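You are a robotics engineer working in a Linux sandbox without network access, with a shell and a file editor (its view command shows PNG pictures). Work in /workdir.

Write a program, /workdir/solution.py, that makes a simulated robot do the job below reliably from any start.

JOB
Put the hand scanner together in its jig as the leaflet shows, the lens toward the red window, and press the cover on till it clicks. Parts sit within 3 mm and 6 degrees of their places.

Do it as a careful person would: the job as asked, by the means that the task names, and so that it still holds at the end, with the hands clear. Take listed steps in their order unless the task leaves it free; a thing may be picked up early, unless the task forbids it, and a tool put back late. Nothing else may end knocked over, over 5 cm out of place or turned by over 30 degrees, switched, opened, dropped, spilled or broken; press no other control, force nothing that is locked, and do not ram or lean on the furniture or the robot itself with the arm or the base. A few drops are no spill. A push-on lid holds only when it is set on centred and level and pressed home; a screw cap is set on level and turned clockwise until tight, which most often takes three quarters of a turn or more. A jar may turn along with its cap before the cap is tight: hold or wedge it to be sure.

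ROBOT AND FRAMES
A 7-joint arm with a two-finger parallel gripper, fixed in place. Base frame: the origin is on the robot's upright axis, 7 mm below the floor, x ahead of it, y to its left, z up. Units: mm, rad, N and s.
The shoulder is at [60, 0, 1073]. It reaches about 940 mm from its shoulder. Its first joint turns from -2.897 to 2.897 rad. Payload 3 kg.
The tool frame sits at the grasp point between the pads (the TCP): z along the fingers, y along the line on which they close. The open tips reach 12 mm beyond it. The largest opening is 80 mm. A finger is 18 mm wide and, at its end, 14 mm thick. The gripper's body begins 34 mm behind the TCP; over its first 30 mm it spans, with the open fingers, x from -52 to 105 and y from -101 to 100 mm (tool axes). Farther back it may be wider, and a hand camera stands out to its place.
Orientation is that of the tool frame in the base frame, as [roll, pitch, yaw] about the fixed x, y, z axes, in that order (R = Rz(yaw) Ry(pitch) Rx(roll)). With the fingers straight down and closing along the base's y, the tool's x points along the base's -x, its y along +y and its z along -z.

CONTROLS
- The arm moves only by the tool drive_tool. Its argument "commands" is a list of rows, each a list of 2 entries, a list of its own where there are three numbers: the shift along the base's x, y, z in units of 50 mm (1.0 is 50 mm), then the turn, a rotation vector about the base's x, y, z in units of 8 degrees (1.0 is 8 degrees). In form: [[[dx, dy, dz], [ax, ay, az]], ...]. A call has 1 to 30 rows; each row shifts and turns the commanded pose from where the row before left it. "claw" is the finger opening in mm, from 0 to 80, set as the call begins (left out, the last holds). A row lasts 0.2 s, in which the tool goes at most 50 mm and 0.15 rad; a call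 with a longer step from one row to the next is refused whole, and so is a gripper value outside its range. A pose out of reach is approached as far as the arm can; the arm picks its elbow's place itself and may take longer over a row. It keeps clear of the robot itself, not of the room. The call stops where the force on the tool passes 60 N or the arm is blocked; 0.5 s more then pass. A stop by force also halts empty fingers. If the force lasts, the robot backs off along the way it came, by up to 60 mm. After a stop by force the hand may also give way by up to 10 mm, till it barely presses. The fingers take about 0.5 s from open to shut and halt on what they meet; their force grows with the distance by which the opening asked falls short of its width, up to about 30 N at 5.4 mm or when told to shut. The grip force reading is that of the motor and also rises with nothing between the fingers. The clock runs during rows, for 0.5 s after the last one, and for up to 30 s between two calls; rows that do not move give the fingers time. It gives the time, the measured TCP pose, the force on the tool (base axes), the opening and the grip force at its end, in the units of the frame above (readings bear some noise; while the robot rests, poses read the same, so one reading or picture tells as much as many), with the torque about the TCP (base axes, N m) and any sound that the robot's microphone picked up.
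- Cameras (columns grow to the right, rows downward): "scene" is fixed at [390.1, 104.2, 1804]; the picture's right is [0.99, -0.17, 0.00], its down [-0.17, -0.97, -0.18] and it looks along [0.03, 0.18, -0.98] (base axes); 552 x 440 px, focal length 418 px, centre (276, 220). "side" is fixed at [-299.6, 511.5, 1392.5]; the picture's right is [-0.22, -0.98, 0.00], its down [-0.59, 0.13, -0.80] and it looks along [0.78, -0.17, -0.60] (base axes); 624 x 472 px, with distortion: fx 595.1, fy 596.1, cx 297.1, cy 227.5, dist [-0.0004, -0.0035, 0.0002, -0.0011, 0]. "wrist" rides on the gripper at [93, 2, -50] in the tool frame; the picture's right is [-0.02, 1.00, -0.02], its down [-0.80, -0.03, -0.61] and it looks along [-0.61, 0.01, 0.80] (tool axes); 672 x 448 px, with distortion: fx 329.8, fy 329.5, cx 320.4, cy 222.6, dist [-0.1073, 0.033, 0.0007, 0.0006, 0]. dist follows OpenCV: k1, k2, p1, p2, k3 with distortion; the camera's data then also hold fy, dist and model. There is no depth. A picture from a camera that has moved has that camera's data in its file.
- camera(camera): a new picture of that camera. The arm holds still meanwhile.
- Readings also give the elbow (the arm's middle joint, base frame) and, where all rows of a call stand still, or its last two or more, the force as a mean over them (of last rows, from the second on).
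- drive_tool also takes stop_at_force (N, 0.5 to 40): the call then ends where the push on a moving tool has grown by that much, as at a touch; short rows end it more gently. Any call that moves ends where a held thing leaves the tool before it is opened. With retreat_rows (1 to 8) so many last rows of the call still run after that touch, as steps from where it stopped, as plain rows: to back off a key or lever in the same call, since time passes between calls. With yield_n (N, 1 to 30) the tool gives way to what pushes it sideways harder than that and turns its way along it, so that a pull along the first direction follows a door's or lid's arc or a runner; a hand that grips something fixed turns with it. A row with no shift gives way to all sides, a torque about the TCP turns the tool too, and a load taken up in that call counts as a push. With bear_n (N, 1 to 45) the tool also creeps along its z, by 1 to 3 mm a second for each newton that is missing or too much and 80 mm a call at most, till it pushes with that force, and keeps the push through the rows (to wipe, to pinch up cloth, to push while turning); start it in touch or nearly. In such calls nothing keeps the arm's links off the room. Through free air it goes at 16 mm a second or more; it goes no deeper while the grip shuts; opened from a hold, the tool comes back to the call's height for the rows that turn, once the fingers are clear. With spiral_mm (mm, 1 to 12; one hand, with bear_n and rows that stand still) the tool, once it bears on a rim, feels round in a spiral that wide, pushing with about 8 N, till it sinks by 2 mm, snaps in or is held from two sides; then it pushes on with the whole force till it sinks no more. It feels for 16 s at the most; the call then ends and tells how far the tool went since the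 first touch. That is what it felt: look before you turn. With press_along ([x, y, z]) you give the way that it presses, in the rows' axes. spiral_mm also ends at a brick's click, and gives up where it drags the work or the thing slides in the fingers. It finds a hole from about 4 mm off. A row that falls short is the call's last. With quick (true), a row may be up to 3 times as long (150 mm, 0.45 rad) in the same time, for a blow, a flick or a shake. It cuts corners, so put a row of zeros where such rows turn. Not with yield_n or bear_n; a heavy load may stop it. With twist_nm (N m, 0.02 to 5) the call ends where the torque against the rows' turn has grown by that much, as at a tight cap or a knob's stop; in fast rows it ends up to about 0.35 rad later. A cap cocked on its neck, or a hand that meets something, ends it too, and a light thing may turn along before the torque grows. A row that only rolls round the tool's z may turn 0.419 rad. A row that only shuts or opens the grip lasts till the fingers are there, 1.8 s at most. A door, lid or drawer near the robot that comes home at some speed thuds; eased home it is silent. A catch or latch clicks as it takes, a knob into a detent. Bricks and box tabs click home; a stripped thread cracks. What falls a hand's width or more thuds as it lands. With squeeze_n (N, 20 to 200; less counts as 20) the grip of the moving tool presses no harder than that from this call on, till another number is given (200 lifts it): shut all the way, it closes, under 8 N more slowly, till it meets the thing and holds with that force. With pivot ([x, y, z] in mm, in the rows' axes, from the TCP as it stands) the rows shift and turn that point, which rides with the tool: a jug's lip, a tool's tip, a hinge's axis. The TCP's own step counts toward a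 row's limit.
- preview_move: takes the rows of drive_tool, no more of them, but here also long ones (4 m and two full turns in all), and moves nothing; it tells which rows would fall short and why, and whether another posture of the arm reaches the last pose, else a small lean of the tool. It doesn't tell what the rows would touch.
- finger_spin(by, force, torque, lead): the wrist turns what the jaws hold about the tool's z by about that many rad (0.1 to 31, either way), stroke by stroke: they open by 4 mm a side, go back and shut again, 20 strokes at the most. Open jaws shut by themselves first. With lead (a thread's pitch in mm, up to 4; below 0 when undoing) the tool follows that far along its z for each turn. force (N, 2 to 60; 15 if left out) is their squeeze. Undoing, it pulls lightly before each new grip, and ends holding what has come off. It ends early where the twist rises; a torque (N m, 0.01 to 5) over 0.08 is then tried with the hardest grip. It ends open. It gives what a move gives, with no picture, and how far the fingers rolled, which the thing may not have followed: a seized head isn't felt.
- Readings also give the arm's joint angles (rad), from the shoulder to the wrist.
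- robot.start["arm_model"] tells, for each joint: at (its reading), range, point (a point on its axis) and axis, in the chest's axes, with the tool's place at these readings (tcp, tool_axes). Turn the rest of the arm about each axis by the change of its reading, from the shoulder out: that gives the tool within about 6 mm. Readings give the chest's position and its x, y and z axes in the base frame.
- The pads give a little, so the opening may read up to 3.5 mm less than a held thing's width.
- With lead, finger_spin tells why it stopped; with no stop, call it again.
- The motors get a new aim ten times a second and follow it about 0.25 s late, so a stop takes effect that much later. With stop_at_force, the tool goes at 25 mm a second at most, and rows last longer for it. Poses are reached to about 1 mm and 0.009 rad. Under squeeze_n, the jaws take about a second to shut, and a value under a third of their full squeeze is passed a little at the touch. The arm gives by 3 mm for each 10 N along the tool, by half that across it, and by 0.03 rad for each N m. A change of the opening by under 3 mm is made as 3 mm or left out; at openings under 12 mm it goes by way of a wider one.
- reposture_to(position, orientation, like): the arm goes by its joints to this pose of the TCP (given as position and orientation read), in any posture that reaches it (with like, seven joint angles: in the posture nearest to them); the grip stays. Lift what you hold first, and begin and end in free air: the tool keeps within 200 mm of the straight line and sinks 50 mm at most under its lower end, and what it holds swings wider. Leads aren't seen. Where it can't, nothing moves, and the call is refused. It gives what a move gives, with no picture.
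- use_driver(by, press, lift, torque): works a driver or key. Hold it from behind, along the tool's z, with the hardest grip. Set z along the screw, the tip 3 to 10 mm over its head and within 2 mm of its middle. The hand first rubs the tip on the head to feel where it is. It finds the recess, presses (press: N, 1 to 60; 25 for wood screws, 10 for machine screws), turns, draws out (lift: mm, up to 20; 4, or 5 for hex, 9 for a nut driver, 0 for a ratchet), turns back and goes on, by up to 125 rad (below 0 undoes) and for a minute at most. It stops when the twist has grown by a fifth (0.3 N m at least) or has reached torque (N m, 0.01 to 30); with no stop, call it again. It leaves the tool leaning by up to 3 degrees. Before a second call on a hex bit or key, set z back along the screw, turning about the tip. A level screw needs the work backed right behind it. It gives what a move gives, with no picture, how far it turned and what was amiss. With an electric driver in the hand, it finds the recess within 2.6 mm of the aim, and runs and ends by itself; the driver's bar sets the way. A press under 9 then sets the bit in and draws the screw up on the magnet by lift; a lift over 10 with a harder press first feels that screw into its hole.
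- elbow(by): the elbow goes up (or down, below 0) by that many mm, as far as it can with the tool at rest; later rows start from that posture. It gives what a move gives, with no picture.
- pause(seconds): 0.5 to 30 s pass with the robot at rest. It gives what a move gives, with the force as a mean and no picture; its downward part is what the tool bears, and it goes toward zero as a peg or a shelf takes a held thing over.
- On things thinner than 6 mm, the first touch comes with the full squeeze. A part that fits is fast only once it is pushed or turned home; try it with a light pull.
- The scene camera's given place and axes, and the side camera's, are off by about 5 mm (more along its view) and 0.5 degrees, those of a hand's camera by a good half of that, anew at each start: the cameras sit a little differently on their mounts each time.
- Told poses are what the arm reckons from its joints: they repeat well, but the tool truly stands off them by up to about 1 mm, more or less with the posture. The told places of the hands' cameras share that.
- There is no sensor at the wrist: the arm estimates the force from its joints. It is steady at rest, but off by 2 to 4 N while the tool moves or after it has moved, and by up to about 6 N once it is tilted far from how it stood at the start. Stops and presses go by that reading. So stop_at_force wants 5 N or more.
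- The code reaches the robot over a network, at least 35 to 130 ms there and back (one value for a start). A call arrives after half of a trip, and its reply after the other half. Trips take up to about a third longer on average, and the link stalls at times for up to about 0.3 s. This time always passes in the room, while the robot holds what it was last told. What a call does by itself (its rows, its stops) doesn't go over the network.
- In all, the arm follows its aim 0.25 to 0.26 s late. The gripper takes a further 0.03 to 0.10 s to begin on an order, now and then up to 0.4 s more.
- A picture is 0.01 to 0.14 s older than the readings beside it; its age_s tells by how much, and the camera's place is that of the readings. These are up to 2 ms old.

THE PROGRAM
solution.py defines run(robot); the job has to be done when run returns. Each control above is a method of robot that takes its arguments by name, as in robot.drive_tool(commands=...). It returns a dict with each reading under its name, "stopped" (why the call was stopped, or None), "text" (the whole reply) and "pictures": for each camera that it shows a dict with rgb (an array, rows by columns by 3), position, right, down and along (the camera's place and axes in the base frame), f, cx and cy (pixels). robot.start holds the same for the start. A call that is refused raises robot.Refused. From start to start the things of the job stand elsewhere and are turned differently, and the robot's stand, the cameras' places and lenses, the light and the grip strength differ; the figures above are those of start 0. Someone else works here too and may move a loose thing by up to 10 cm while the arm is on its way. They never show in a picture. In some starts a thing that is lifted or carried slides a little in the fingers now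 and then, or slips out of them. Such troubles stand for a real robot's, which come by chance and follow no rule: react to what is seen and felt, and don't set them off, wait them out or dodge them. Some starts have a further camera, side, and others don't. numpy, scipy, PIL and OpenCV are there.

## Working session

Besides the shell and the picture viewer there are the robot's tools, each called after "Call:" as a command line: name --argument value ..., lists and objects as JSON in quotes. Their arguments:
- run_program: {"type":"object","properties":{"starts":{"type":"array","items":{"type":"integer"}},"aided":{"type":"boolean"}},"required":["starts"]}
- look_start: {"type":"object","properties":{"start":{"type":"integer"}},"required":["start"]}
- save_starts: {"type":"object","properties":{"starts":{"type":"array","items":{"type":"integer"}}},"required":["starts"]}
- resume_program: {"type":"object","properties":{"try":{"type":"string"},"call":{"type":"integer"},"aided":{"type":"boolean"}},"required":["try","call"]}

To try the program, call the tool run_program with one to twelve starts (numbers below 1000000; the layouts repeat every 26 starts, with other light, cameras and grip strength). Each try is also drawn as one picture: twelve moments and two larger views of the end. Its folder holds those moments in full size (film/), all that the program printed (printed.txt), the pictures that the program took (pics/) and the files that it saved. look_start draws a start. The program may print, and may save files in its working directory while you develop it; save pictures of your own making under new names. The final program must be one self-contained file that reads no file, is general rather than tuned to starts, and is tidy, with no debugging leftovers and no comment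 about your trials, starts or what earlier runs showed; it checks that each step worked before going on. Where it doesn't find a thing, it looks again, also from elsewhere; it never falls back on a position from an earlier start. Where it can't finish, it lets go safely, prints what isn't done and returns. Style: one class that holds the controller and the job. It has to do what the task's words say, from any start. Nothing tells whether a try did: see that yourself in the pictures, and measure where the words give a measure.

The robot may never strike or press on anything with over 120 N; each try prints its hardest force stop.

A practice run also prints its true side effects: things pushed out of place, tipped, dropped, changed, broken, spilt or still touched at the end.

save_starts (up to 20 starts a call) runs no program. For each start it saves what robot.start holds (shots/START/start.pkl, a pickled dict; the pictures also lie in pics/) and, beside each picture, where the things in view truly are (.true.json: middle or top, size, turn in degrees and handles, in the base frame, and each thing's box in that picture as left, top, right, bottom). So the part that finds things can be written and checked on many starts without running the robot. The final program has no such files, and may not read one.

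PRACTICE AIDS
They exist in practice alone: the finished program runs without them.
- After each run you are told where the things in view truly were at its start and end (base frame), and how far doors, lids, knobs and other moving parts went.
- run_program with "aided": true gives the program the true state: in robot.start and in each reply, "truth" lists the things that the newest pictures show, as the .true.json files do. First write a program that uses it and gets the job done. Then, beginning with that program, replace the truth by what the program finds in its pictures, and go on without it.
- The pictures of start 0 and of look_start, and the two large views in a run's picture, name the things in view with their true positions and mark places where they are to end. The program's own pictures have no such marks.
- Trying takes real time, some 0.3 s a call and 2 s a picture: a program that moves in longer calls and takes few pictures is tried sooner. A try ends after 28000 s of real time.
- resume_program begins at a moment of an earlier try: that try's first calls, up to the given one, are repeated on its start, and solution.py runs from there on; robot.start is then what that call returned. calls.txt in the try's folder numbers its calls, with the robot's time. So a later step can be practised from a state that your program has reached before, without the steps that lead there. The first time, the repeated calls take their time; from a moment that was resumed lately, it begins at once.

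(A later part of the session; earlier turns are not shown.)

```bash
cd /workdir; wc -l src/*; cat build.sh; cat src/f_job.py
```

```text
  215 src/a_geom.py
  114 src/b_draw.py
  190 src/c_edges.py
   84 src/d_find.py
  283 src/e_parts.py
  727 src/f_job.py
 1613 total
#!/bin/bash
# ./build.sh  -> dev version ; ./build.sh final -> stripped
cd /workdir
if [ "$1" = final ]; then cat src/[a-f]_*.py | grep -v '# DEV' > solution.py; else cat src/[a-f]_*.py dev/tail.py > solution.py; fi
python3 -c "import solution" && wc -l solution.py


# ----------------------------------------------------------------------------------- the job

class Assembler:
    """Drives the arm and does the job. A step that did not work raises RuntimeError."""

    def __init__(self, robot):
        start = robot.start
        self.robot, self.arm, self.chest = robot, start['arm_model'], twist(start['chest position'])
        self.shoulder = carry(self.chest, self.arm['point'][0])
        self.errors, self.pressed, self.clicked = np.zeros(13), set(), False
        self.note(start)
        self.aim = self.told
        self.bracket = inverse(self.told) @ make_view(start['pictures']['wrist']).told
        self.jig = self.size = self.bench = self.white = self.held = None
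        self.shapes, self.grips, self.fixtures, self.poses = {}, {}, {}, {}
        self.lost, self.failed = {}, []

    # ------------------------------------------------------------------------------- moving

    def listen(self, reply):
        self.clicked |= any(sound in str(reply.get('heard')) for sound in ('snap', 'click'))
        return reply

    def note(self, reply):
        self.reply = self.listen(reply)
        self.axes = joint_axes(self.arm, self.chest, reply['joint angles'])
        self.told = twist(reply['position'], Rotation.from_euler('xyz', reply['orientation']).as_rotvec())

    @property
    def tool(self):
        return arm_error(self.axes, self.errors) @ self.told

    @property
    def force(self):
        return np.linalg.norm(self.reply['contact_force'])

    def posture(self, tool):
        """A tool pose as position, lean and heading, the heading counted as the last joint can turn."""
        lean = unit(np.cross((0, 0, -1), tool[:3, 2])) * tilt_of(tool @ DOWN)
        easy = math.atan2(*(tool[:3, 3] - self.shoulder)[1::-1]) - np.mean(self.arm['range'][6])
        return np.r_[tool[:3, 3], lean[:2], easy + wrap(yaw_of(twist(turn=-lean) @ tool @ DOWN) - easy)]

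    @staticmethod
    def steps(start, end, stride):
        """Tool poses from one posture to another, a row apart."""
        count = math.ceil(max(np.linalg.norm((end - start)[:3]), 320 * np.linalg.norm((end - start)[3:])) / stride)
        return [twist(p[:3], (*p[3:5], 0)) @ planar(yaw=p[5]) @ DOWN for p in np.linspace(start, end, count + 1)[1:]]

    def follow(self, aims, settle=0, **options):
        """Commands these told poses row by row. Gives why the arm stopped early, if it did."""
        aims, stopped = [self.aim, *aims], ''
        aims += aims[-1:] * max(settle, len(aims) < 2)
        while len(aims) > 1 and not stopped:
            part, aims = aims[:31], aims[30:]
            rows = [[((b - a)[:3, 3] / 50).tolist(), (turn_between(a, b) / math.radians(8)).tolist()]
                    for a, b in zip(part, part[1:])]
            self.note(self.robot.drive_tool(commands=rows, **options))
            self.aim, stopped = part[-1], self.reply['stopped'] or 'out of reach' * ('out of reach' in self.reply['text'])
            if stopped:
                way = unit((part[-1] - part[0])[:3, 3])
                self.aim = nudged(part[0], way * (way @ (self.told - part[0])[:3, 3]))
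            distance, angle = gap(self.aim, self.told)
            if 'measured' in stopped or (distance > 3 or angle > 0.02) and (stopped or self.force < 6):
                self.aim = self.told
            if self.held and ('left the tool' in stopped or self.reply['grip_width'] < 0.7):
                name, self.lost[self.held.name], self.held = self.held.name, self.tool[:3, 3], None
                raise RuntimeError(f'the {name} slipped out of the fingers')
        return stopped

    def shift(self, by, stride=30, **options):
        return self.follow(self.steps(self.posture(self.aim), self.posture(nudged(self.aim, by)), stride), **options)

    def move(self, goal, stride=30, **options):
        told = self.told @ inverse(self.tool) @ goal
        return self.follow(self.steps(self.posture(self.aim), self.posture(told), stride), **options)

    def centre(self, goal, carried=UPRIGHT):
        """Brings a pose that the tool carries slowly to a goal, and trims what it is off sideways."""
        self.move(goal @ inverse(carried), 8, settle=2)
        for _ in range(3):
            miss = (goal - self.tool @ carried)[:3, 3]
            if np.abs(miss[:2]).max() > 0.6:
                self.shift(np.round(miss) * (1, 1, 0), settle=1)

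    def sink(self, depth, force):
        """Goes down slowly till the push has grown by a force, at most by depth, and eases off."""
        stopped = self.shift((0, 0, -depth), 2 if force < 10 else max(1, depth / 29), stop_at_force=force)
        if (self.told - self.aim)[2, 3] > 1.5:
            self.shift((0, 0, (self.told - self.aim)[2, 3]), 5)
        return stopped

    def touch(self, point):
        """Sets the shut fingertips down on a point. Gives whether they met something."""
        self.travel(planar(*point, yaw_of(self.jig) + PI / 2) @ planar(z=TIP + 15) @ DOWN, claw=0)
        return self.sink(27, 6)

    def set_claw(self, opening):
        self.follow([], 3, claw=float(np.clip(opening, 0, 80)))

    def wrist(self, tool):
        """The wrist's pose when the arm lies in one plane with the tool: x outward, z as the tool's."""
        x, y, _ = carry(inverse(tool), self.shoulder)
        return tool @ planar(z=-207, yaw=math.atan2(-y, -x)) @ planar(x=-88)

    def strain(self, tool):
        """What it costs the arm to hold this pose; infinite beyond its reach."""
        wrist = self.wrist(tool)
        arm = wrist[:3, 3] - self.shoulder
        stretch = math.hypot(*arm)
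        if not 230 < stretch < 710:
            return math.inf
        bend = (math.atan2(arm @ wrist[:3, 0], arm @ wrist[:3, 2]) - FOREARM_KINK
                - math.acos((FOREARM ** 2 + stretch ** 2 - UPPER_ARM ** 2) / (2 * FOREARM * stretch)))
        roll = math.atan2(wrist[:3, 0] @ tool[:3, 1], -wrist[:3, 0] @ tool[:3, 0])
        elbow_up = (wrist[0, 1] * arm[1] - wrist[1, 1] * arm[0]) / math.hypot(*arm[:2])
        (least, _), (low, high) = self.arm['range'][5:]
        spare = min(bend - least, (high - low) / 2 - abs(wrap(roll - (low + high) / 2)))
        if spare < 0.08 or elbow_up < 0.3:
            return math.inf
        return max(0, stretch - 690) / 10 + 8 * max(0, 0.3 - spare) + 2 * (1 - elbow_up)

    def things(self, *left_out):
        """The shapes and poses of all that is known to stand about."""
        known = {**self.fixtures, **{name: (self.shapes[name], pose) for name, pose in self.poses.items()}}
        return [thing for name, thing in known.items() if name not in left_out]

    @staticmethod
    def fingers(tool, opening, shape=FINGER):
        return [(shape, tool @ planar(yaw=side) @ planar(y=opening / 2)) for side in (0, PI)]

    def limbs(self, tool):
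        return [(HAND, tool), (WRIST, self.wrist(tool))]

    def room_at(self, tool, opening):
        """The least distance of the hand and its load from anything else."""
        moving, things = [*self.limbs(tool), *self.fingers(tool, opening)], self.things('left', 'right')
        if self.held:
            moving.append((self.shapes[self.held.name], tool @ self.held.pose))
        return min((clearance(a, b) for a in moving for b in things), default=15)

    def route(self, corners, opening, room):
        """Tool poses along the lines between some postures, each lifted as little as leaves so much
        room. None if there is no such way."""
        def fits(tool):
            return self.strain(tool) < math.inf and self.room_at(tool, opening) >= room

        line, heights = [tool for a, b in zip(corners, corners[1:]) for tool in self.steps(a, b, 10)], []
        for tool in line:
            heights.append(next((tool[2, 3] + lift for lift in range(0, 200, 6) if fits(raised(tool, lift))), None))
            if heights[-1] is None:
                return None
        way = [corners[0], *map(self.posture, line)]
        apart = np.abs(np.arange(len(way))[:, None] - np.arange(len(way)))
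        lifts = (np.r_[corners[0][2], heights] - 10 * np.maximum(apart - 2, 0)).max(1) - np.array(way)[:, 2]
        way = [way[0], *(way + np.outer(lifts, np.eye(6)[2])), way[-1]]
        route = [tool for a, b in zip(way, way[1:]) for tool in self.steps(a, b, 15)]
        return route if all(self.room_at(tool, opening) >= room - 2 for tool in route) else None

    def travel(self, goal, **options):
        """Goes to a pose by the plainest and lowest way that keeps clear of everything."""
        start, end = self.posture(self.tool), self.posture(goal)
        opening = options.get('claw', self.reply['grip_width'])
        if opening > self.reply['grip_width'] + 3 and self.room_at(self.tool, opening) < 3:
            self.travel(goal)
            self.set_claw(opening)
            return
        room = min(11, self.room_at(self.tool, opening), max(self.room_at(goal, opening), 0)) - 1
        for lean, front in itertools.product((1, 0.4), (math.inf, -20, -90)):
            corners = [start, start.copy(), end.copy(), end]
            for corner in corners[1:3]:
                corner[2] = min(start[2], end[2]) if self.held else corner[2]
                corner[:3] -= self.jig[:3, 1] * max(0, carry(inverse(self.jig), corner[:3])[1] - front)
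                corner[3:5] *= lean
            route = self.route(corners, opening, room)
            if route is not None:
                break
        else:
            raise RuntimeError('there is no clear way for the hand')
        back = self.told @ inverse(self.tool)
        stopped = self.follow([back @ tool for tool in route[::-2 if self.held else -3][::-1]], 2, **options)
        distance, angle = gap(self.tool, goal)
        if distance > 8 or angle > 0.06:
            raise RuntimeError(f'the arm did not get where it was sent ({stopped})')

    # ------------------------------------------------------------------------------ looking

    def snap(self):
        view = make_view(self.listen(self.robot.camera(camera='wrist'))['pictures']['wrist'])
        self.told = view.told @ inverse(self.bracket)
        view.axes, view.tool = self.axes, self.tool
        view.screens = self.fingers(self.tool, self.reply['grip_width'], FINGER_VEIL)
        return self.develop(view)

    def develop(self, view):
        """Gives a view its true pose, its colours, and the mask of where loose parts may show."""
        view.pose = camera_pose(view, self.errors)
        if self.bench is not None:
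            view.tones = cv2.cvtColor(np.float32(view.image / self.white), cv2.COLOR_RGB2HSV)
            rows, columns = (np.arange(1.5, count, 4) for count in view.image.shape[:2])
            spots = on_level(view, lattice(rows, columns)[:, ::-1], self.jig[2, 3] + 12)
            places = carry(inverse(self.jig), spots)[:, :2]
            free = ((places > self.bench[0] - (150, 20)) & (places < self.bench[1] + (150, 40))).all(1)
            for shape, pose in (*view.screens, self.fixtures['leaflet'], self.fixtures['jig']):
                free &= ~hidden_by(shape, pose, view.pose[:3, 3], spots)
            view.open = cv2.resize(np.uint8(free.reshape(len(rows), -1)), view.image.shape[1::-1]) > 0
        return view

    def look_at(self, point, distance, heading=0.0, tilt=0.65):
        """A picture of a point, looking so far from straight down and turned so far from the jig's y."""
        pitch = math.atan2(-self.bracket[0, 2], self.bracket[2, 2])
        for steeper, turn in itertools.product((0, 0.2, -0.2, 0.4), (0, 0.4, -0.4, 0.8, -0.8)):
            tool = planar(yaw=yaw_of(self.jig) + PI / 2 + heading + turn) @ twist(turn=(0, pitch - tilt - steeper, 0)) @ DOWN
            tool = nudged(tool, point - carry(tool @ self.bracket, (0, 0, distance)))
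            if self.strain(tool) < math.inf and self.room_at(tool, 80) > 10:
                self.travel(tool, claw=80)
                break
        return self.snap()

    def find_jig(self):
        """Roughly, in the fixed cameras' pictures or else by looking round with the hand."""
< truncated lines 254-482 >
... taking < math.inf else [0]:
                putting = self.crowding(raised(goal, drop) @ grip.hold, [max(grip.width + 5, 12)],
                                        [self.fixtures['bench']] if bare else things)[0]
                if taking + putting < math.inf:
                    plans.append(Record(cost=cost + taking + putting + drop / 4, grip=grip, opening=opening, goal=goal, drop=drop))
            plans.sort(key=lambda plan: plan.cost)
        return plans[:count]

    def free_spots(self, name, pose):
        """Level places for a part with the most room about them, those near a pose first."""
        crowd = [(self.shapes['shell'], self.seats('shell')[0]), *self.screens(name)]
        taken = KDTree(np.vstack([carry(pose, shape.points)[::2, :2] for shape, pose in crowd]))
        places = lattice(np.arange(-330, 331, 15), np.arange(self.bench[0, 1] + 55, 60, 15), [0])
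        spots = carry(self.jig, places)
        free = np.minimum(taken.query(spots[:, :2])[0], places[:, 1] - self.bench[0, 1])
        score = (np.minimum(free, self.shapes[name].radius + 35) - np.linalg.norm(spots - pose[:3, 3], axis=1) / 40
                 - np.maximum(np.linalg.norm((spots - self.shoulder)[:, :2], axis=1) - 700, 0))
        chosen = []
        for spot in spots[np.argsort(-score)]:
            if len(chosen) < 8 and all(math.dist(spot, other) > 28 for other in chosen):
                chosen.append(spot)
        return chosen

    def plan_place(self, name, start, rest, plans):
        """The best of the plans, with a goal in the open where the part rests in the given way."""
        shape, things = self.shapes[name], self.things(name)
        crowd = [(self.shapes['shell'], self.seats('shell')[0]), *self.screens(name)]
        homeward = yaw_of(self.jig) + SEATS[name][3] - yaw_of(rest)
        for spot in self.free_spots(name, start) if plans else ():
            best = Record(cost=math.inf)
            for turn in np.arange(-6, 6) * PI / 6:
                goal = standing(shape, rest, *spot[:2], self.floor(spot), homeward + turn)
                if min(clearance((shape, raised(goal, 3)), thing) for thing in crowd) < 2.5:
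                    continue
                for plan in plans:
                    tool = goal @ plan.grip.hold
                    cost = plan.cost + turn ** 2 + self.strain(tool)
                    if cost < best.cost:
                        cost += self.crowding(tool, [min(plan.grip.width + 8, 80)], things)[0]
                    if cost < best.cost:
                        best = Record(**{**vars(plan), 'cost': cost, 'goal': goal})
            if best.cost < math.inf:
                return best
        return None

    def plan_aside(self, name):
        """A plan for setting a part down in the open, if it can be such that it then can go home."""
        shape, start = self.shapes[name], self.poses[name]
        for rest in (UPRIGHT, *[rest for rest in ON_SIDE + ON_END if tilt_of(start) > 0.5], start):
            grips = rough_grips(self.grips[name], start) if rest is start else self.grips[name]
            plans = self.transfers(name, grips, standing(shape, rest, *self.jig[:3, 3], 0), 25, bare=True)
            plan = self.plan_place(name, start, rest, plans)
            if plan:
                return plan
        self.forget(name)
        raise RuntimeError(f'there is no way to take the {name} as it lies')

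    def in_the_way(self, name):
        """The loose parts that lie where this one has to go."""
        return [other for other in self.poses if other != name and not self.seated(other) and any(
            clearance((self.shapes[name], raised(self.seats(name)[0], height)), (self.shapes[other], self.poses[other])) < 4
            for height in (0, 20))]

    # ----------------------------------------------------------------------------- handling

    def pick(self, name, plan):
        """Looks at the part on the way down to it, grips it and lifts it."""
        grip, views = plan.grip, []
        if name == 'window':
            facing = wrap(2 * (yaw_of(inverse(self.jig) @ self.poses[name]) - PI / 2)) / 2
            views.append(self.look_at(self.poses[name][:3, 3], 210, facing / 2, 0.75))
            self.refit(name, views)
        for height in (110, 50):
            above = raised(self.poses[name] @ grip.hold, height)
            self.travel(above, claw=80 if self.room_at(above, 80) > 5 else float(plan.opening))
            views.append(self.snap())
            self.refit(name, views)
        known = dict(self.poses)
        self.take_stock(views[-2:])
        if any(self.poses.get(other) is not known.get(other) for other in ORDER):
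            raise RuntimeError(f'something near the {name} has been moved')
        tool = self.poses[name] @ grip.hold
        self.move(raised(tool, 30), claw=float(plan.opening), settle=2)
        if self.move(tool, 5, stop_at_force=6, settle=2):
            self.failed.append(tool)
            raise RuntimeError(f'the hand met something on its way to the {name}')
        self.refit(name, [*views, self.snap()])
        self.set_claw(0)
        self.say('grip', self.reply['grip_width'], grip.width, self.reply['gripper_force'], self.reply['contact_force'])  # DEV
        if not (1 if grip.rough else max(1, grip.width - 4.5)) < self.reply['grip_width'] < grip.width + 2.5:
            self.failed.append(tool)
            self.set_claw(plan.opening)
            raise RuntimeError(f'the fingers did not close on the {name}')
        self.held = Record(name=name, pose=inverse(self.tool) @ self.poses.pop(name), width=grip.width, rough=grip.rough)
        if self.shift((0, 0, 8), 4) or self.shift((0, 0, 30), 15, settle=2):
            raise RuntimeError(f'the {name} did not come up')
        self.refit_held(self.snap())

    def let_go(self):
        """Opens just enough and goes straight up."""
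        self.set_claw(max(self.held.width + 5, 12))
        held, self.held = self.held, None
        self.poses[held.name] = self.tool @ held.pose
        if held.rough:
            self.forget(held.name)
        self.shift((0, 0, 25), 8)

    def lower(self, goal, depth, beyond=6):
        """Takes the held part gently down onto a pose, trimming its course till it is within depth
        of it. Gives how far above that pose it came to rest."""
        self.centre(raised(goal, depth + 3), self.held.pose)
        self.say('aimed', (inverse(goal) @ self.tool @ self.held.pose)[:3, 3], np.degrees(turn_between(goal, self.tool @ self.held.pose)))  # DEV
        self.sink(self.height_over(goal) + beyond, 6)
        self.say('lowered', (inverse(goal) @ self.tool @ self.held.pose)[:3, 3], bool(self.reply['stopped']), self.reply['contact_force'])  # DEV
        return self.height_over(goal)

    def height_over(self, goal):
        return (self.tool @ self.held.pose - goal)[2, 3]

    def set_aside(self, name):
        plan = self.plan_aside(name)
        self.say('aside', name, plan.cost, (inverse(self.jig) @ plan.goal)[:3, 3], plan.grip.width, math.degrees(tilt_of(self.poses[name] @ plan.grip.hold @ DOWN)))  # DEV
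        self.pick(name, plan)
        self.travel(raised(plan.goal, 30) @ inverse(self.held.pose))
        self.refit_held(self.snap())
        self.lower(plan.goal, 0)
        self.let_go()

    def insert(self, name, plan, way):
        """Takes the held part to its seat, lets it in and looks whether it sits."""
        depth, views = self.size * SEATS[name][4], []
        for height in (depth + 60, depth + 12):
            self.travel(raised(self.seats(name)[way], height) @ inverse(self.held.pose))
            views.append(self.snap())
            self.refit_held(views[-1])
            views[-1].screens.append((self.shapes[name], self.tool @ self.held.pose))
            if name != 'shell':
                self.refit('shell', views, SITTING)
        for miss in ((0, 0), (0.7, 0), (-0.7, 0), (0, 0.7), (0, -0.7), (1.4, 0), (-1.4, 0)):
            goal = nudged(self.seats(name)[way], self.tool[:3, :2] @ miss + (0, 0, plan.drop))
            height = self.lower(goal, depth - plan.drop, 0 if plan.drop else 6)
            if not plan.drop and 1.5 < height < (depth + 1 if name == 'battery' else depth - 3):
                force = 32 if name == 'battery' and tilt_of(self.tool @ DOWN) < 0.1 else 16
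                self.sink(height + force / 2 + 3, force)
                self.say('pushed', (inverse(goal) @ self.tool @ self.held.pose)[:3, 3], self.reply['contact_force'])  # DEV
            self.refit_held(self.snap())
            if self.height_over(goal) < (depth - 3 if name in PUSH_FITS else 2):
                break
        else:
            raise RuntimeError(f'the {name} does not go in')
        self.let_go()
        self.poses[name] = raised(self.poses[name], -plan.drop)
        self.inspect(name)

    def inspect(self, name):
        point = carry(self.poses[name], self.shapes[name].middle)
        views = [self.look_at(point, 185 if name in SMALL else 215, heading, 0.6) for heading in (-0.5, 0.9)]
        self.refit(name, views, fresh=2)
        self.say('sits', name, [(inverse(seat) @ self.poses[name])[:3, 3] for seat in self.seats(name)[:1]], math.degrees(min(gap(seat, self.poses[name])[1] for seat in self.seats(name))), self.seated(name), self.off(name, self.poses[name]))  # DEV

    def right_window(self):
        """Pinches the window upright in its slot, by the corner that stands clear of the module."""
        seat = self.seats('window')[0]
        side = carry(inverse(seat) @ self.poses['module'], self.shapes['module'].corners)[:, 1].min()
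        tabs = carry(inverse(seat) @ self.poses['shell'], self.shapes['shell'].corners)[:, 2].max()
        above = seat @ planar(0, side - 10.3, tabs + TIP + 20, PI / 2) @ DOWN
        self.travel(above, claw=32)
        self.centre(above)
        if self.sink(18, 6):
            raise RuntimeError('the hand met something beside the window')
        self.set_claw(0)
        self.say('pinched', self.reply['grip_width'], self.reply['contact_force'])  # DEV
        self.set_claw(14)
        self.shift((0, 0, 25), 8)
        self.inspect('window')

    def press(self, name):
        """Pushes a part home with the fingertips, harder and harder, till it clicks or the push is firm."""
        for spot in PUSH_FITS[name]:
            if not self.touch(carry(self.poses[name], self.size * np.array(spot))):
                self.forget(name)
                raise RuntimeError(f'the {name} is not there to be pressed')
            for _ in range(20):
                if self.force < (15 if self.clicked else 50):
                    self.shift((0, 0, -2), 1, settle=1)
            self.say('pressed', self.tool[2, 3] - TIP - carry(self.seats(name)[0], self.size * np.array(spot))[2], self.reply['contact_force'], self.clicked)  # DEV
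            self.shift((0, 0, 20 + (self.told - self.aim)[2, 3]), 8)
            if self.clicked:
                break
        self.pressed.add(name)
        self.inspect(name)

    # --------------------------------------------------------------------------- step by step

    def done(self, name):
        if name == 'cover':
            return name in self.pressed and self.clicked
        return self.seated(name) and (name not in PUSH_FITS or name in self.pressed)

    def ready_for_cover(self):
        """Looks whether all parts still sit before the cover hides them."""
        middle = carry(self.jig, self.size * np.array([10, 30, 30]))
        views = [self.look_at(middle, 220, heading, tilt) for heading, tilt in ((-0.6, 0.5), (0.9, 0.5))]
        self.refit('shell', views, SITTING, 3)
        for name in SMALL:
            self.refit(name, views, fresh=3)
        return all(map(self.done, ORDER[:-1]))

    def advance(self, name):
        """Brings a part one step nearer to being done."""
        self.search(name)
        if name not in self.poses:
            raise RuntimeError(f'the {name} is nowhere to be seen')
        if name in PUSH_FITS and name not in self.pressed and self.seated(name, SEATS[name][4]):
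            self.press(name)
            return
        if name == 'window' and gap(self.poses[name], self.seats(name)[0])[0] < 4:
            self.right_window()
            return
        if name == 'cover' and not self.seated(name, SEATS[name][4]) and not self.ready_for_cover():
            return
        self.pressed.discard(name)
        self.clicked = False
        for other in self.in_the_way(name):
            self.set_aside(other)
        plans = [(plan, way) for way, seat in enumerate(self.seats(name)) for plan in self.transfers(name, self.grips[name], seat)]
        if not plans or name == 'cover' and self.seated(name, SEATS[name][4]):
            self.set_aside(name)
            return
        plan, way = min(plans, key=lambda pair: pair[0].cost)
        self.say('PLAN', name, plan.cost, plan.grip.width, plan.opening, plan.drop, plan.grip.hold[:3, 3], math.degrees(tilt_of(plan.grip.hold @ DOWN)), math.degrees(yaw_of(inverse(self.jig) @ plan.goal @ plan.grip.hold @ DOWN)))  # DEV
        self.pick(name, plan)
        self.insert(name, plan, way)

    def back_off(self):
        """Takes the hand up, and sets down in the open what it still holds."""
        self.shift((0, 0, max(0, self.jig[2, 3] + 110 - self.aim[2, 3])), 10)
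        if self.held:
            pose, grip = self.tool @ self.held.pose, Record(hold=inverse(self.held.pose), width=self.held.width)
            plan = self.plan_place(self.held.name, pose, pose, [Record(cost=0, grip=grip)])
            if plan:
                self.travel(raised(plan.goal, 30) @ grip.hold)
            self.put_down()

    def put_down(self):
        """Sets down what the hand holds right where it is."""
        if self.held:
            self.sink(self.tool[2, 3] - self.jig[2, 3], 6)
            self.held.rough = True
            self.let_go()
            self.shift((0, 0, 50))

    def attempt(self, step, *arguments):
        """Runs a step. Gives whether it worked."""
        try:
            step(*arguments)
            return True
        except (RuntimeError, self.robot.Refused) as trouble:
            print(f'Trouble: {trouble}.')
            self.say('TROUBLE', trouble)  # DEV
            return False

    def work(self):
        tries = dict.fromkeys(ORDER, 0)
        if any(self.attempt(self.survey) for _ in range(3)):
            while not all(map(self.done, ORDER)) and max(tries.values()) < 10:
                name = next(name for name in ORDER if not self.done(name))
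                tries[name] += 1
                if not self.attempt(self.advance, name) and not self.attempt(self.back_off):
                    self.attempt(self.put_down)
        missing = [name for name in ORDER if not self.done(name)]
        print(f'Not done: {", ".join(missing)} not in place.' if missing else
              'Done: the scanner is together.' if self.clicked else 'Not done: the cover did not click.')


def run(robot):
    Assembler(robot).work()
```

```bash
cd /workdir; cat src/e_parts.py
```

```text
def median_colour(view, points):
    return np.median(read(view.image, project(view, points)[None])[0], 0)


def find_line(view, image, frame, start, end, axis, places, signed=False):
    """Shifts a level line along one of a frame's axes, a little aslant too, to where the image
    changes most across it. Gives the place and the slant."""
    way = np.eye(3)[axis]
    shifts = lattice(places, np.arange(-12, 12.1, 1.5))
    share = np.linspace(-1, 1, 40)
    points = np.linspace(start, end, 40) + (shifts[:, :1] + shifts[:, 1:] * share)[..., None] * way
    before, after = (read(image, project(view, carry(frame, points + side * way))) for side in (-1.5, 1.5))
    change = (after - before).mean(1) if signed else np.median(np.abs(after - before).max(2), 1)
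    place, slant = shifts[change.argmax()]
    return place, 2 * slant / math.dist(start, end)


def find_bench(left, middle, right, jig, size):
    """The bench's lowest and highest x and y in the jig's axes, from three views."""
    def line(view, *where):
        return find_line(view, np.log(view.image + 15), jig, *where)[0]

    front = line(middle, (-220, 0, 0), (220, 0, 0), 1, np.arange(-260, -120 * size))
    ends, backs = [], []
    for view, way in ((left, -1), (right, 1)):
        ends.append(line(view, (0, -20, 0), (0, 200, 0), 0, way * np.arange(300, 560)))
        backs.append(line(view, (ends[-1] - 120, 0, 0), (ends[-1] + 120, 0, 0), 1, np.arange(170, 340)))
    return np.array([[ends[0], front], [ends[1], min(backs)]])


def find_leaflet(views, jig, size, bench, white):
    """The leaflet's shape and pose. Its foot is where the bench behind the jig turns less warm in
    the last view; its sides are the longest edges in its plane."""
    view = views[-1]
    logs = np.log((view.image + 3) / white)
    wood = np.log(median_colour(view, carry(jig, level(lattice(range(-200, 200, 5), [bench[0, 1] + 8]), 0))) / white)
    warmth = (logs[..., 0] - logs[..., 2]) / max(wood[0] - wood[2], 0.1)
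    paper = np.float32((warmth > -0.25) & (warmth < 0.7) & (logs[..., 2] > wood[2] - 0.2))
    foot, slant = find_line(view, paper, jig, (-200, 0, 0), (200, 0, 0), 1, np.arange(108 * size, 200), True)
    frame = jig @ planar(y=foot - 5, yaw=slant)
    xs = np.arange(0.85 * bench[0, 0], 0.85 * bench[1, 0])
    face = carry(frame @ twist(turn=(-LEAFLET_LEAN, 0, 0)), lattice(xs, [0], range(4, 200, 2))).reshape(len(xs), -1, 3)
    score = np.zeros(len(xs))
    for view in views:
        pixels = project(view, face)
        colours = ndimage.median_filter(read(np.log(view.image + 15), pixels), (11, 1, 1))
        change = np.abs(ndimage.correlate1d(colours, [-1, 0, 0, 0, 0, 0, 1], 0)).max(2)
        score += (in_picture(view, pixels) * (np.minimum(change / 0.1, 1) - 0.7)).sum(1)
    low, high = (xs[side][score[side].argmax()] for side in (xs < -100, xs > 100))
    shape = leaflet_shape(high - low + 4)
    return shape, fit_pose(views, shape, frame @ planar(x=(low + high) / 2), [2, 2, 0.1, 1e-4, 1e-4, 0.01])[0]


def find_tray(views, shape, jig, bench):
    """The pose of the tray, which lies square to the bench, and the share of edges that match."""
    found = []
    for view in views:
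        frame = jig @ planar(*bench.mean(0), shape.blocks[0][:, 2].max())
        plan = plan_view(view, np.log(view.image + 15), frame, np.ptp(bench, axis=0) / 2, 1.5)
        length, width = np.rint(shape.half[:2] / 1.5).astype(int)
        score = 1.0
        for axis, reach, span in ((0, width, length), (1, length, width)):
            change = np.minimum(np.abs(np.gradient(plan.image, axis=axis)).max(2), 0.05)
            change -= np.minimum(np.abs(np.gradient(plan.image, axis=1 - axis)).max(2), 0.05)
            lines = np.maximum(ndimage.uniform_filter1d(change * plan.seen, 2 * span, 1 - axis), 0.002)
            score = score * np.roll(lines, reach, axis) * np.roll(lines, -reach, axis)
        row, column = np.unravel_index(score.argmax(), score.shape)
        pose = planar(*on_level(plan, (column, row), frame[2, 3])[0, :2], jig[2, 3], yaw_of(jig))
        found.append(fit_pose([view], shape, pose, [2, 2, 0.1, 1e-4, 1e-4, 0.01]))
    return max(found, key=lambda fit: fit[1])


# Hue range in degrees and least saturation, with the jig's plate taken as white: as a rule, and
# where glare or what lies behind pales the colour.
COLOURS = {'module': [(38, 68, 0.55), (40, 68, 0.4)], 'window': [(-25, 19, 0.5), (-30, 24, 0.42)],
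           'board': [(120, 168, 0.4), (90, 170, 0.2)], 'trigger': [(148, 195, 0.42), (145, 195, 0.3)],
           'battery': [(200, 240, 0.45), (200, 240, 0.33)]}
UPRIGHT, UPSIDE_DOWN = np.eye(4), twist(turn=(PI, 0, 0))
ON_SIDE = [twist(turn=(way * PI / 2, 0, 0)) for way in (1, -1)]
ON_END = [twist(turn=(0, way * PI / 2, 0)) for way in (1, -1)]
RESTS = {'shell': [UPRIGHT, UPSIDE_DOWN], 'cover': [UPRIGHT, UPSIDE_DOWN], 'board': [UPRIGHT, UPSIDE_DOWN],
         'module': [UPRIGHT, *ON_SIDE, *ON_END], 'trigger': [UPRIGHT, *ON_SIDE, UPSIDE_DOWN],
         'battery': [UPRIGHT, ON_END[0], ON_SIDE[0]], 'window': [UPRIGHT, ON_END[0]]}
# The ways to set a part down on its way to standing upright; the board tips over from them by itself.
HALF_WAY = {**dict.fromkeys(('shell', 'cover', 'trigger'), ON_SIDE), 'window': ON_END,
            **dict.fromkeys(('module', 'battery'), ON_SIDE + ON_END),
            'board': [twist(turn=tilt * axis) for tilt in (0.9, -0.9, 2.2, -2.2) for axis in np.eye(3)[:2]]}
LYING, LEANING = [2, 2, 0.3, 0.004, 0.004, 0.1], [2, 2, 1.5, 0.015, 0.015, 0.1]
SITTING = [2, 2, 1, 0.001, 0.001, 0.02]


def paint_of(view, name, pale=True):
    """The pixels that have a part's colour."""
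    hue, saturation, value = np.moveaxis(view.tones, 2, 0)
    if name not in COLOURS:
        return (saturation < 0.42) & ((value < 0.25) | ((np.abs(hue - 230) < 40) & (saturation > 0.04) & (value < 0.72)))
    low, high, least = COLOURS[name][pale]
    return ((hue - low) % 360 < high - low) & (saturation > least) & (value > (0.35 if name == 'module' else 0.1))


def paint_match(view, shape, pose, others=()):
    """The share of a part's coloured faces that show its colour; None where they are out of sight."""
    rows, columns = np.nonzero(silhouette(view, shape.painted, pose))
    keep = slice(None, None, 1 + len(rows) // 400)
    rows, columns, eye = rows[keep], columns[keep], view.pose[:3, 3]
    if len(rows) < 12 or not in_picture(view, project(view, carry(pose, shape.middle)), 20):
        return None
    distance = np.linalg.norm(carry(pose, np.vstack(shape.painted).mean(0)) - eye)
    points = eye + distance * sight_lines(view, np.c_[columns, rows])
    seen = np.ones(len(points), bool)
    for screen, place in [*view.screens, *others]:
        seen &= ~hidden_by(screen, place, eye, points)
    return paint_of(view, shape.name)[rows, columns][seen].mean() if seen.mean() > 0.15 else None


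def paint_share(views, shape, pose, others):
    shares = [paint_match(view, shape, pose, others) for view in views]
    return np.mean([share for share in shares if share is not None] or [0])


def standing(shape, rest, x, y, z, yaw):
    """The pose in which a part rests on one of its faces at height z with its middle over x, y."""
    pose = planar(yaw=yaw) @ rest
    return nudged(pose, np.r_[[x, y] - carry(pose, shape.middle)[:2], z + 0.5 - carry(pose, shape.corners)[:, 2].min()])


def blobs_of(mask, convex):
    """The separate patches of a mask, if wanted each filled out to its convex hull."""
    labels, _ = ndimage.label(ndimage.binary_dilation(ndimage.binary_opening(mask, np.ones((2, 2))), iterations=3))
    labels *= mask
    for index in 1 + np.flatnonzero(np.bincount(labels.ravel())[1:] >= 20):
        blob = np.uint8(labels == index)
        yield cv2.fillConvexPoly(blob, cv2.convexHull(cv2.findNonZero(blob)), 1) if convex else blob


def guess_poses(view, shape, mask, floor):
    """Lays a part's outline, on each face and at each turn, over the patches of a mask. Gives the
    overlaps and poses. floor tells the height of the surface at a point."""
    small, guesses = shape.name in SMALL, []
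    for blob in blobs_of(mask, small):
        rim = cv2.convexHull(cv2.findNonZero(blob))
        spots = on_level(view, rim, floor(view.pose[:3, 3]) + shape.middle[2])
        middle, half = (spots.min(0) + spots.max(0)) / 2, np.ptp(spots, axis=0)[:2] / 2
        if not 0.25 < np.linalg.norm(half) / shape.radius < (2.6 if small else 9):
            continue
        plan = plan_view(view, blob, planar(*middle), half + 2.2 * shape.radius, shape.radius / 24)
        image = np.where(plan.seen, plan.image, np.float32(0 if small else 0.3))
        for rest in RESTS[shape.name]:
            overlaps, poses = [], []
            for yaw in np.arange(0, 2 * PI, PI / (12 if small else 24)):
                pose = standing(shape, rest, *middle[:2], floor(middle), yaw)
                inside = silhouette(plan, shape.painted, pose)
                around = cv2.dilate(np.uint8(inside), np.ones((1, 1) if small else (7, 7)))
                x, y, width, height = cv2.boundingRect(around)
                stencil = np.float32(2.0 * inside - around)[y:y + height + 1, x:x + width + 1]
                _, shared, _, corner = cv2.minMaxLoc(cv2.matchTemplate(image, stencil, cv2.TM_CCORR))
                start, end = on_level(plan, [(x, y), corner], carry(pose, np.vstack(shape.painted).mean(0))[2])
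                overlaps.append(shared / (1 + inside.sum() + small * (image.sum() - shared)))
                poses.append(nudged(pose, end - start))
            peaks = overlaps >= np.maximum(ndimage.maximum_filter1d(overlaps, 3, mode='wrap'), 0.25)
            guesses += [(overlaps[i], poses[i]) for i in np.flatnonzero(peaks)]
    return sorted(guesses, key=lambda guess: 0.1 * (tilt_of(guess[1]) > 0.5) - guess[0])


def flat_nudges(reach, turn):
    """Level shifts and turns up to these sizes."""
    shifts = np.linspace(-reach, reach, 13)
    return lattice(shifts, shifts, [0], [0], [0], np.linspace(-turn, turn, 9))


def right_way_round(views, shape, pose, others):
    """Tries the turns in which a part has much the same outline. Gives the best pose and its match."""
    count = {'module': 2, 'board': 4}.get(shape.name, 1)
    return max((fit_pose(views, shape, pose @ planar(yaw=2 * PI * i / count), LYING, others, spreads=(2, 1.3, 1, 0.8))
                for i in range(count)), key=lambda fit: fit[1])


def label_up(views, shape, pose):
    """The battery's pose, turned over if its lettering stands on its head."""
    words, readings = np.zeros((44, 104), np.float32), []
    for row, first, last in ((27, 8, 50), (27, 56, 78), (27, 84, 96), (9, 13, 49), (9, 55, 91)):
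        words[row:row + 11, first:last] = 1
    for view in views:
        side = np.sign(carry(inverse(pose), view.pose[:3, 3])[0])
        face = lattice([side * 10.15], np.arange(-14, 14, 0.5), side * np.arange(-29, 29, 0.5))[:, [0, 2, 1]]
        face = carry(pose, shape.middle + face * shape.half[1] / 35.2).reshape(56, -1, 3)
        picture = read(view.image[..., 0], project(view, face))
        readings.append([cv2.matchTemplate(picture, way, cv2.TM_CCOEFF_NORMED).max() for way in (words, cv2.flip(words, -1))])
    up, down = max(readings, key=max)
    label_up.last = (up, down)  # DEV
    return pose @ twist(2 * shape.middle, (PI, 0, 0)) if down > max(up + 0.04, 0.6) else pose


def find_part(views, shape, seat, floor, others=()):
    """The places at which a part may be, as matches and poses, the likeliest first."""
    pose, match = fit_pose(views, shape, best_nudge(views, shape, seat, flat_nudges(2, 0.03), others), LEANING, others)
    found = [(match + min(0, paint_share(views, shape, pose, others) - 0.5), pose)]
    for view, pale in itertools.product(views, range(1 + (shape.name in COLOURS))):
        fits = []
        guesses = guess_poses(view, shape, paint_of(view, shape.name, pale) & view.open, floor)
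        for overlap, pose in guesses[:12 if shape.name in SMALL else 3]:
            nudges = flat_nudges(3 + shape.radius / 25, 5 / shape.radius + 0.02)
            pose, match = fit_pose([view], shape, best_nudge([view], shape, pose, nudges, others), LYING, others)
            fits.append((match + 0.3 * overlap, overlap, pose))
        for _, overlap, pose in sorted(fits, key=lambda fit: -fit[0])[:2]:
            pose, match = right_way_round(views, shape, fit_pose(views, shape, pose, LEANING, others)[0], others)
            found.append((match + 0.3 * (overlap - 0.75), pose))
    return sorted(found, key=lambda place: -place[0])


# ---------------------------------------------------------------------------- seats and grips

# Where each part sits, the shell in the jig and the others in the shell, and how far it sinks
# from where it first could touch its guides.
SEATS = {'shell': (0, 0, PLATE_TOP, 0, 16), 'module': (27.7, 63.5, 3.0, 0, 12.5), 'window': (60.0, 63.5, 3.0, 0, 11.5),
         'board': (-19.6, 62.5, 21.6, 0, 8.5), 'battery': (-38.0, -44.5, 3.0, HANDLE_YAW, 12.5),
         'trigger': (-18.4, 17.1, 11.7, HANDLE_YAW, 14.5), 'cover': (0, 0, 25.8, 0, 7)}
# The parts that have to be pressed home, and the points on their tops to press.
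PUSH_FITS = {'battery': [(0, 0, 39.5)], 'cover': [(-15, 25, 24.8), (15, 63, 24.8), (-38, -44, 26.1)]}
TIP = 12.0
BENCH_HEIGHT = 740.0
CLUTTER = 40.0
DOWN = np.diag([-1.0, 1.0, -1.0, 1.0])


def grip_faces(name):
    """Pairs of faces to grip: their middle, the turn that puts y across them, their distance, half
    their extent in x and z, the places along x to try, and how much a grip there is disliked."""
    across, flat, along_handle = (0, 0, PI / 2), (PI / 2, 0, 0), (0, 0, PI / 2 + HANDLE_YAW)
    casing = [((-25.4, 6.2, 12.9), along_handle, 46, (12, 12.4), [0, -12, -23, -30, -45, -70], 0),
              ((22, 63.5, 12.9), (0, 0, 0), 58, (12, 12.4), [3, 10, 36], 1)]
    knob = [((0, -2.2, 9.7), (0, 0, yaw), 14.6, (7, 7.4), [0], 0) for yaw in np.arange(4) * PI / 4]
    return {'shell': casing, 'cover': casing,
            'module': [((2.8, 0, 27), across, 41.6, (10, 11.4), [0, -3, 3], 0),
                       ((0, 0, 19.5), (0, 0, 0), 27.3, (18, 19), [0, -7, 7], 0),
                       ((0, 0, 19.5), flat, 38.5, (18, 13.6), [0], 1)],
            'window': [((0, 0, 20.4), across, 3, (20.3, 20.3), [0, -8, 8], 0),
                       ((0, 0, 20.4), (0, 0, 0), 40.5, (1.5, 20.3), [0], 2),
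                       ((0, 0, 20.4), flat, 40.5, (1.5, 20.3), [0], 2)],
            'board': knob + [((0, 0, 1.4), turn, width, (18, 0.9), [0], 3) for turn, width in (((0, 0, 0), 36.7), (across, 39.1))],
            'battery': [((0, 0, 20), across, 20.3, (35, 19.5), [0, -5, 5, -14, 14], 0),
                        ((0, 0, 20), (0, 0, 0), 70.4, (10, 19.5), [0], 2),
                        ((0, 0, 20), flat, 39, (10, 35), [0], 2)],
            'trigger': [((17, -6.8, 13.7), (0, 0, 0), 22.6, (12, 13.1), [0, 3], 0),
                        ((10.9, 1.4, 13.7), (0, 0, PI / 2 + 0.127), 36, (7, 13.1), [-2], 2),
                        ((15, -6, 13.7), flat, 26.2, (14, 11), [0], 1)]}[name]


def make_grips(name, size):
    """Every way to hold a part: the tool's pose in the part's axes, the width, and a cost."""
    grips, pad = [], lattice(np.arange(-8.5, 9), [0], np.arange(-7.5, TIP))
    for middle, turn, width, half, places, cost in grip_faces(name):
        half, holds = size * np.array(half), []
        for pitch, place in itertools.product(np.arange(36) * PI / 18, size * np.array(places)):
            edge = 1 / max(abs(math.sin(pitch)) / half[0], abs(math.cos(pitch)) / half[1])
            slant = twist((place, 0, 0), (0, pitch, 0)) @ DOWN
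            for bite in range(6, 21, 1 if width < 5 else 2):
                hold = slant @ planar(z=bite - edge - TIP)
                spots = carry(hold, pad)[:, [0, 2]] - (0 if name in SMALL else place, 0)
                share = (np.abs(spots) < np.maximum(half, 5)).all(1).mean()
                if share > 0.15:
                    holds.append((hold, abs(hold[0, 3]) / 15 + 0.45 / share ** 2, False))
            if name == 'window' and width > 5 and abs(slant[0, 2]) > 0.5:
                corner = carry(slant, (9 * np.sign(round(slant[0, 0] * slant[0, 2], 3)), 0, TIP))
                holds += [(nudged(slant, (depth * np.sign(slant[0, 2]), 0, along) - corner), 6 - depth / 2, True)
                          for depth, along in itertools.product((-1, 0), (-11, 0, 11))]
        grips += [Record(hold=twist(size * np.array(middle), turn) @ hold @ planar(yaw=way), width=size * width,
                         cost=cost + extra, shallow=shallow, rough=False) for hold, extra, shallow in holds for way in (0, PI)]
    return grips


def rough_grips(grips, pose):
    """The grips turned about the upright and shifted between the wide open fingers, which then
    push a part that lies in this pose into line."""
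    rough = []
    for grip, skew, shift in itertools.product(grips, np.linspace(-0.75, 0.75, 7), np.linspace(-1, 1, 5)):
        if tilt_of(pose @ grip.hold @ DOWN) < 1:
            tool = nudged(pose @ grip.hold, turn=(0, 0, skew)) @ planar(y=shift * (35 - grip.width / 2))
            rough.append(Record(hold=inverse(pose) @ tool, width=76, cost=grip.cost + 6 * abs(skew) + 3 * abs(shift),
                                shallow=grip.shallow, rough=True))
    return rough
```

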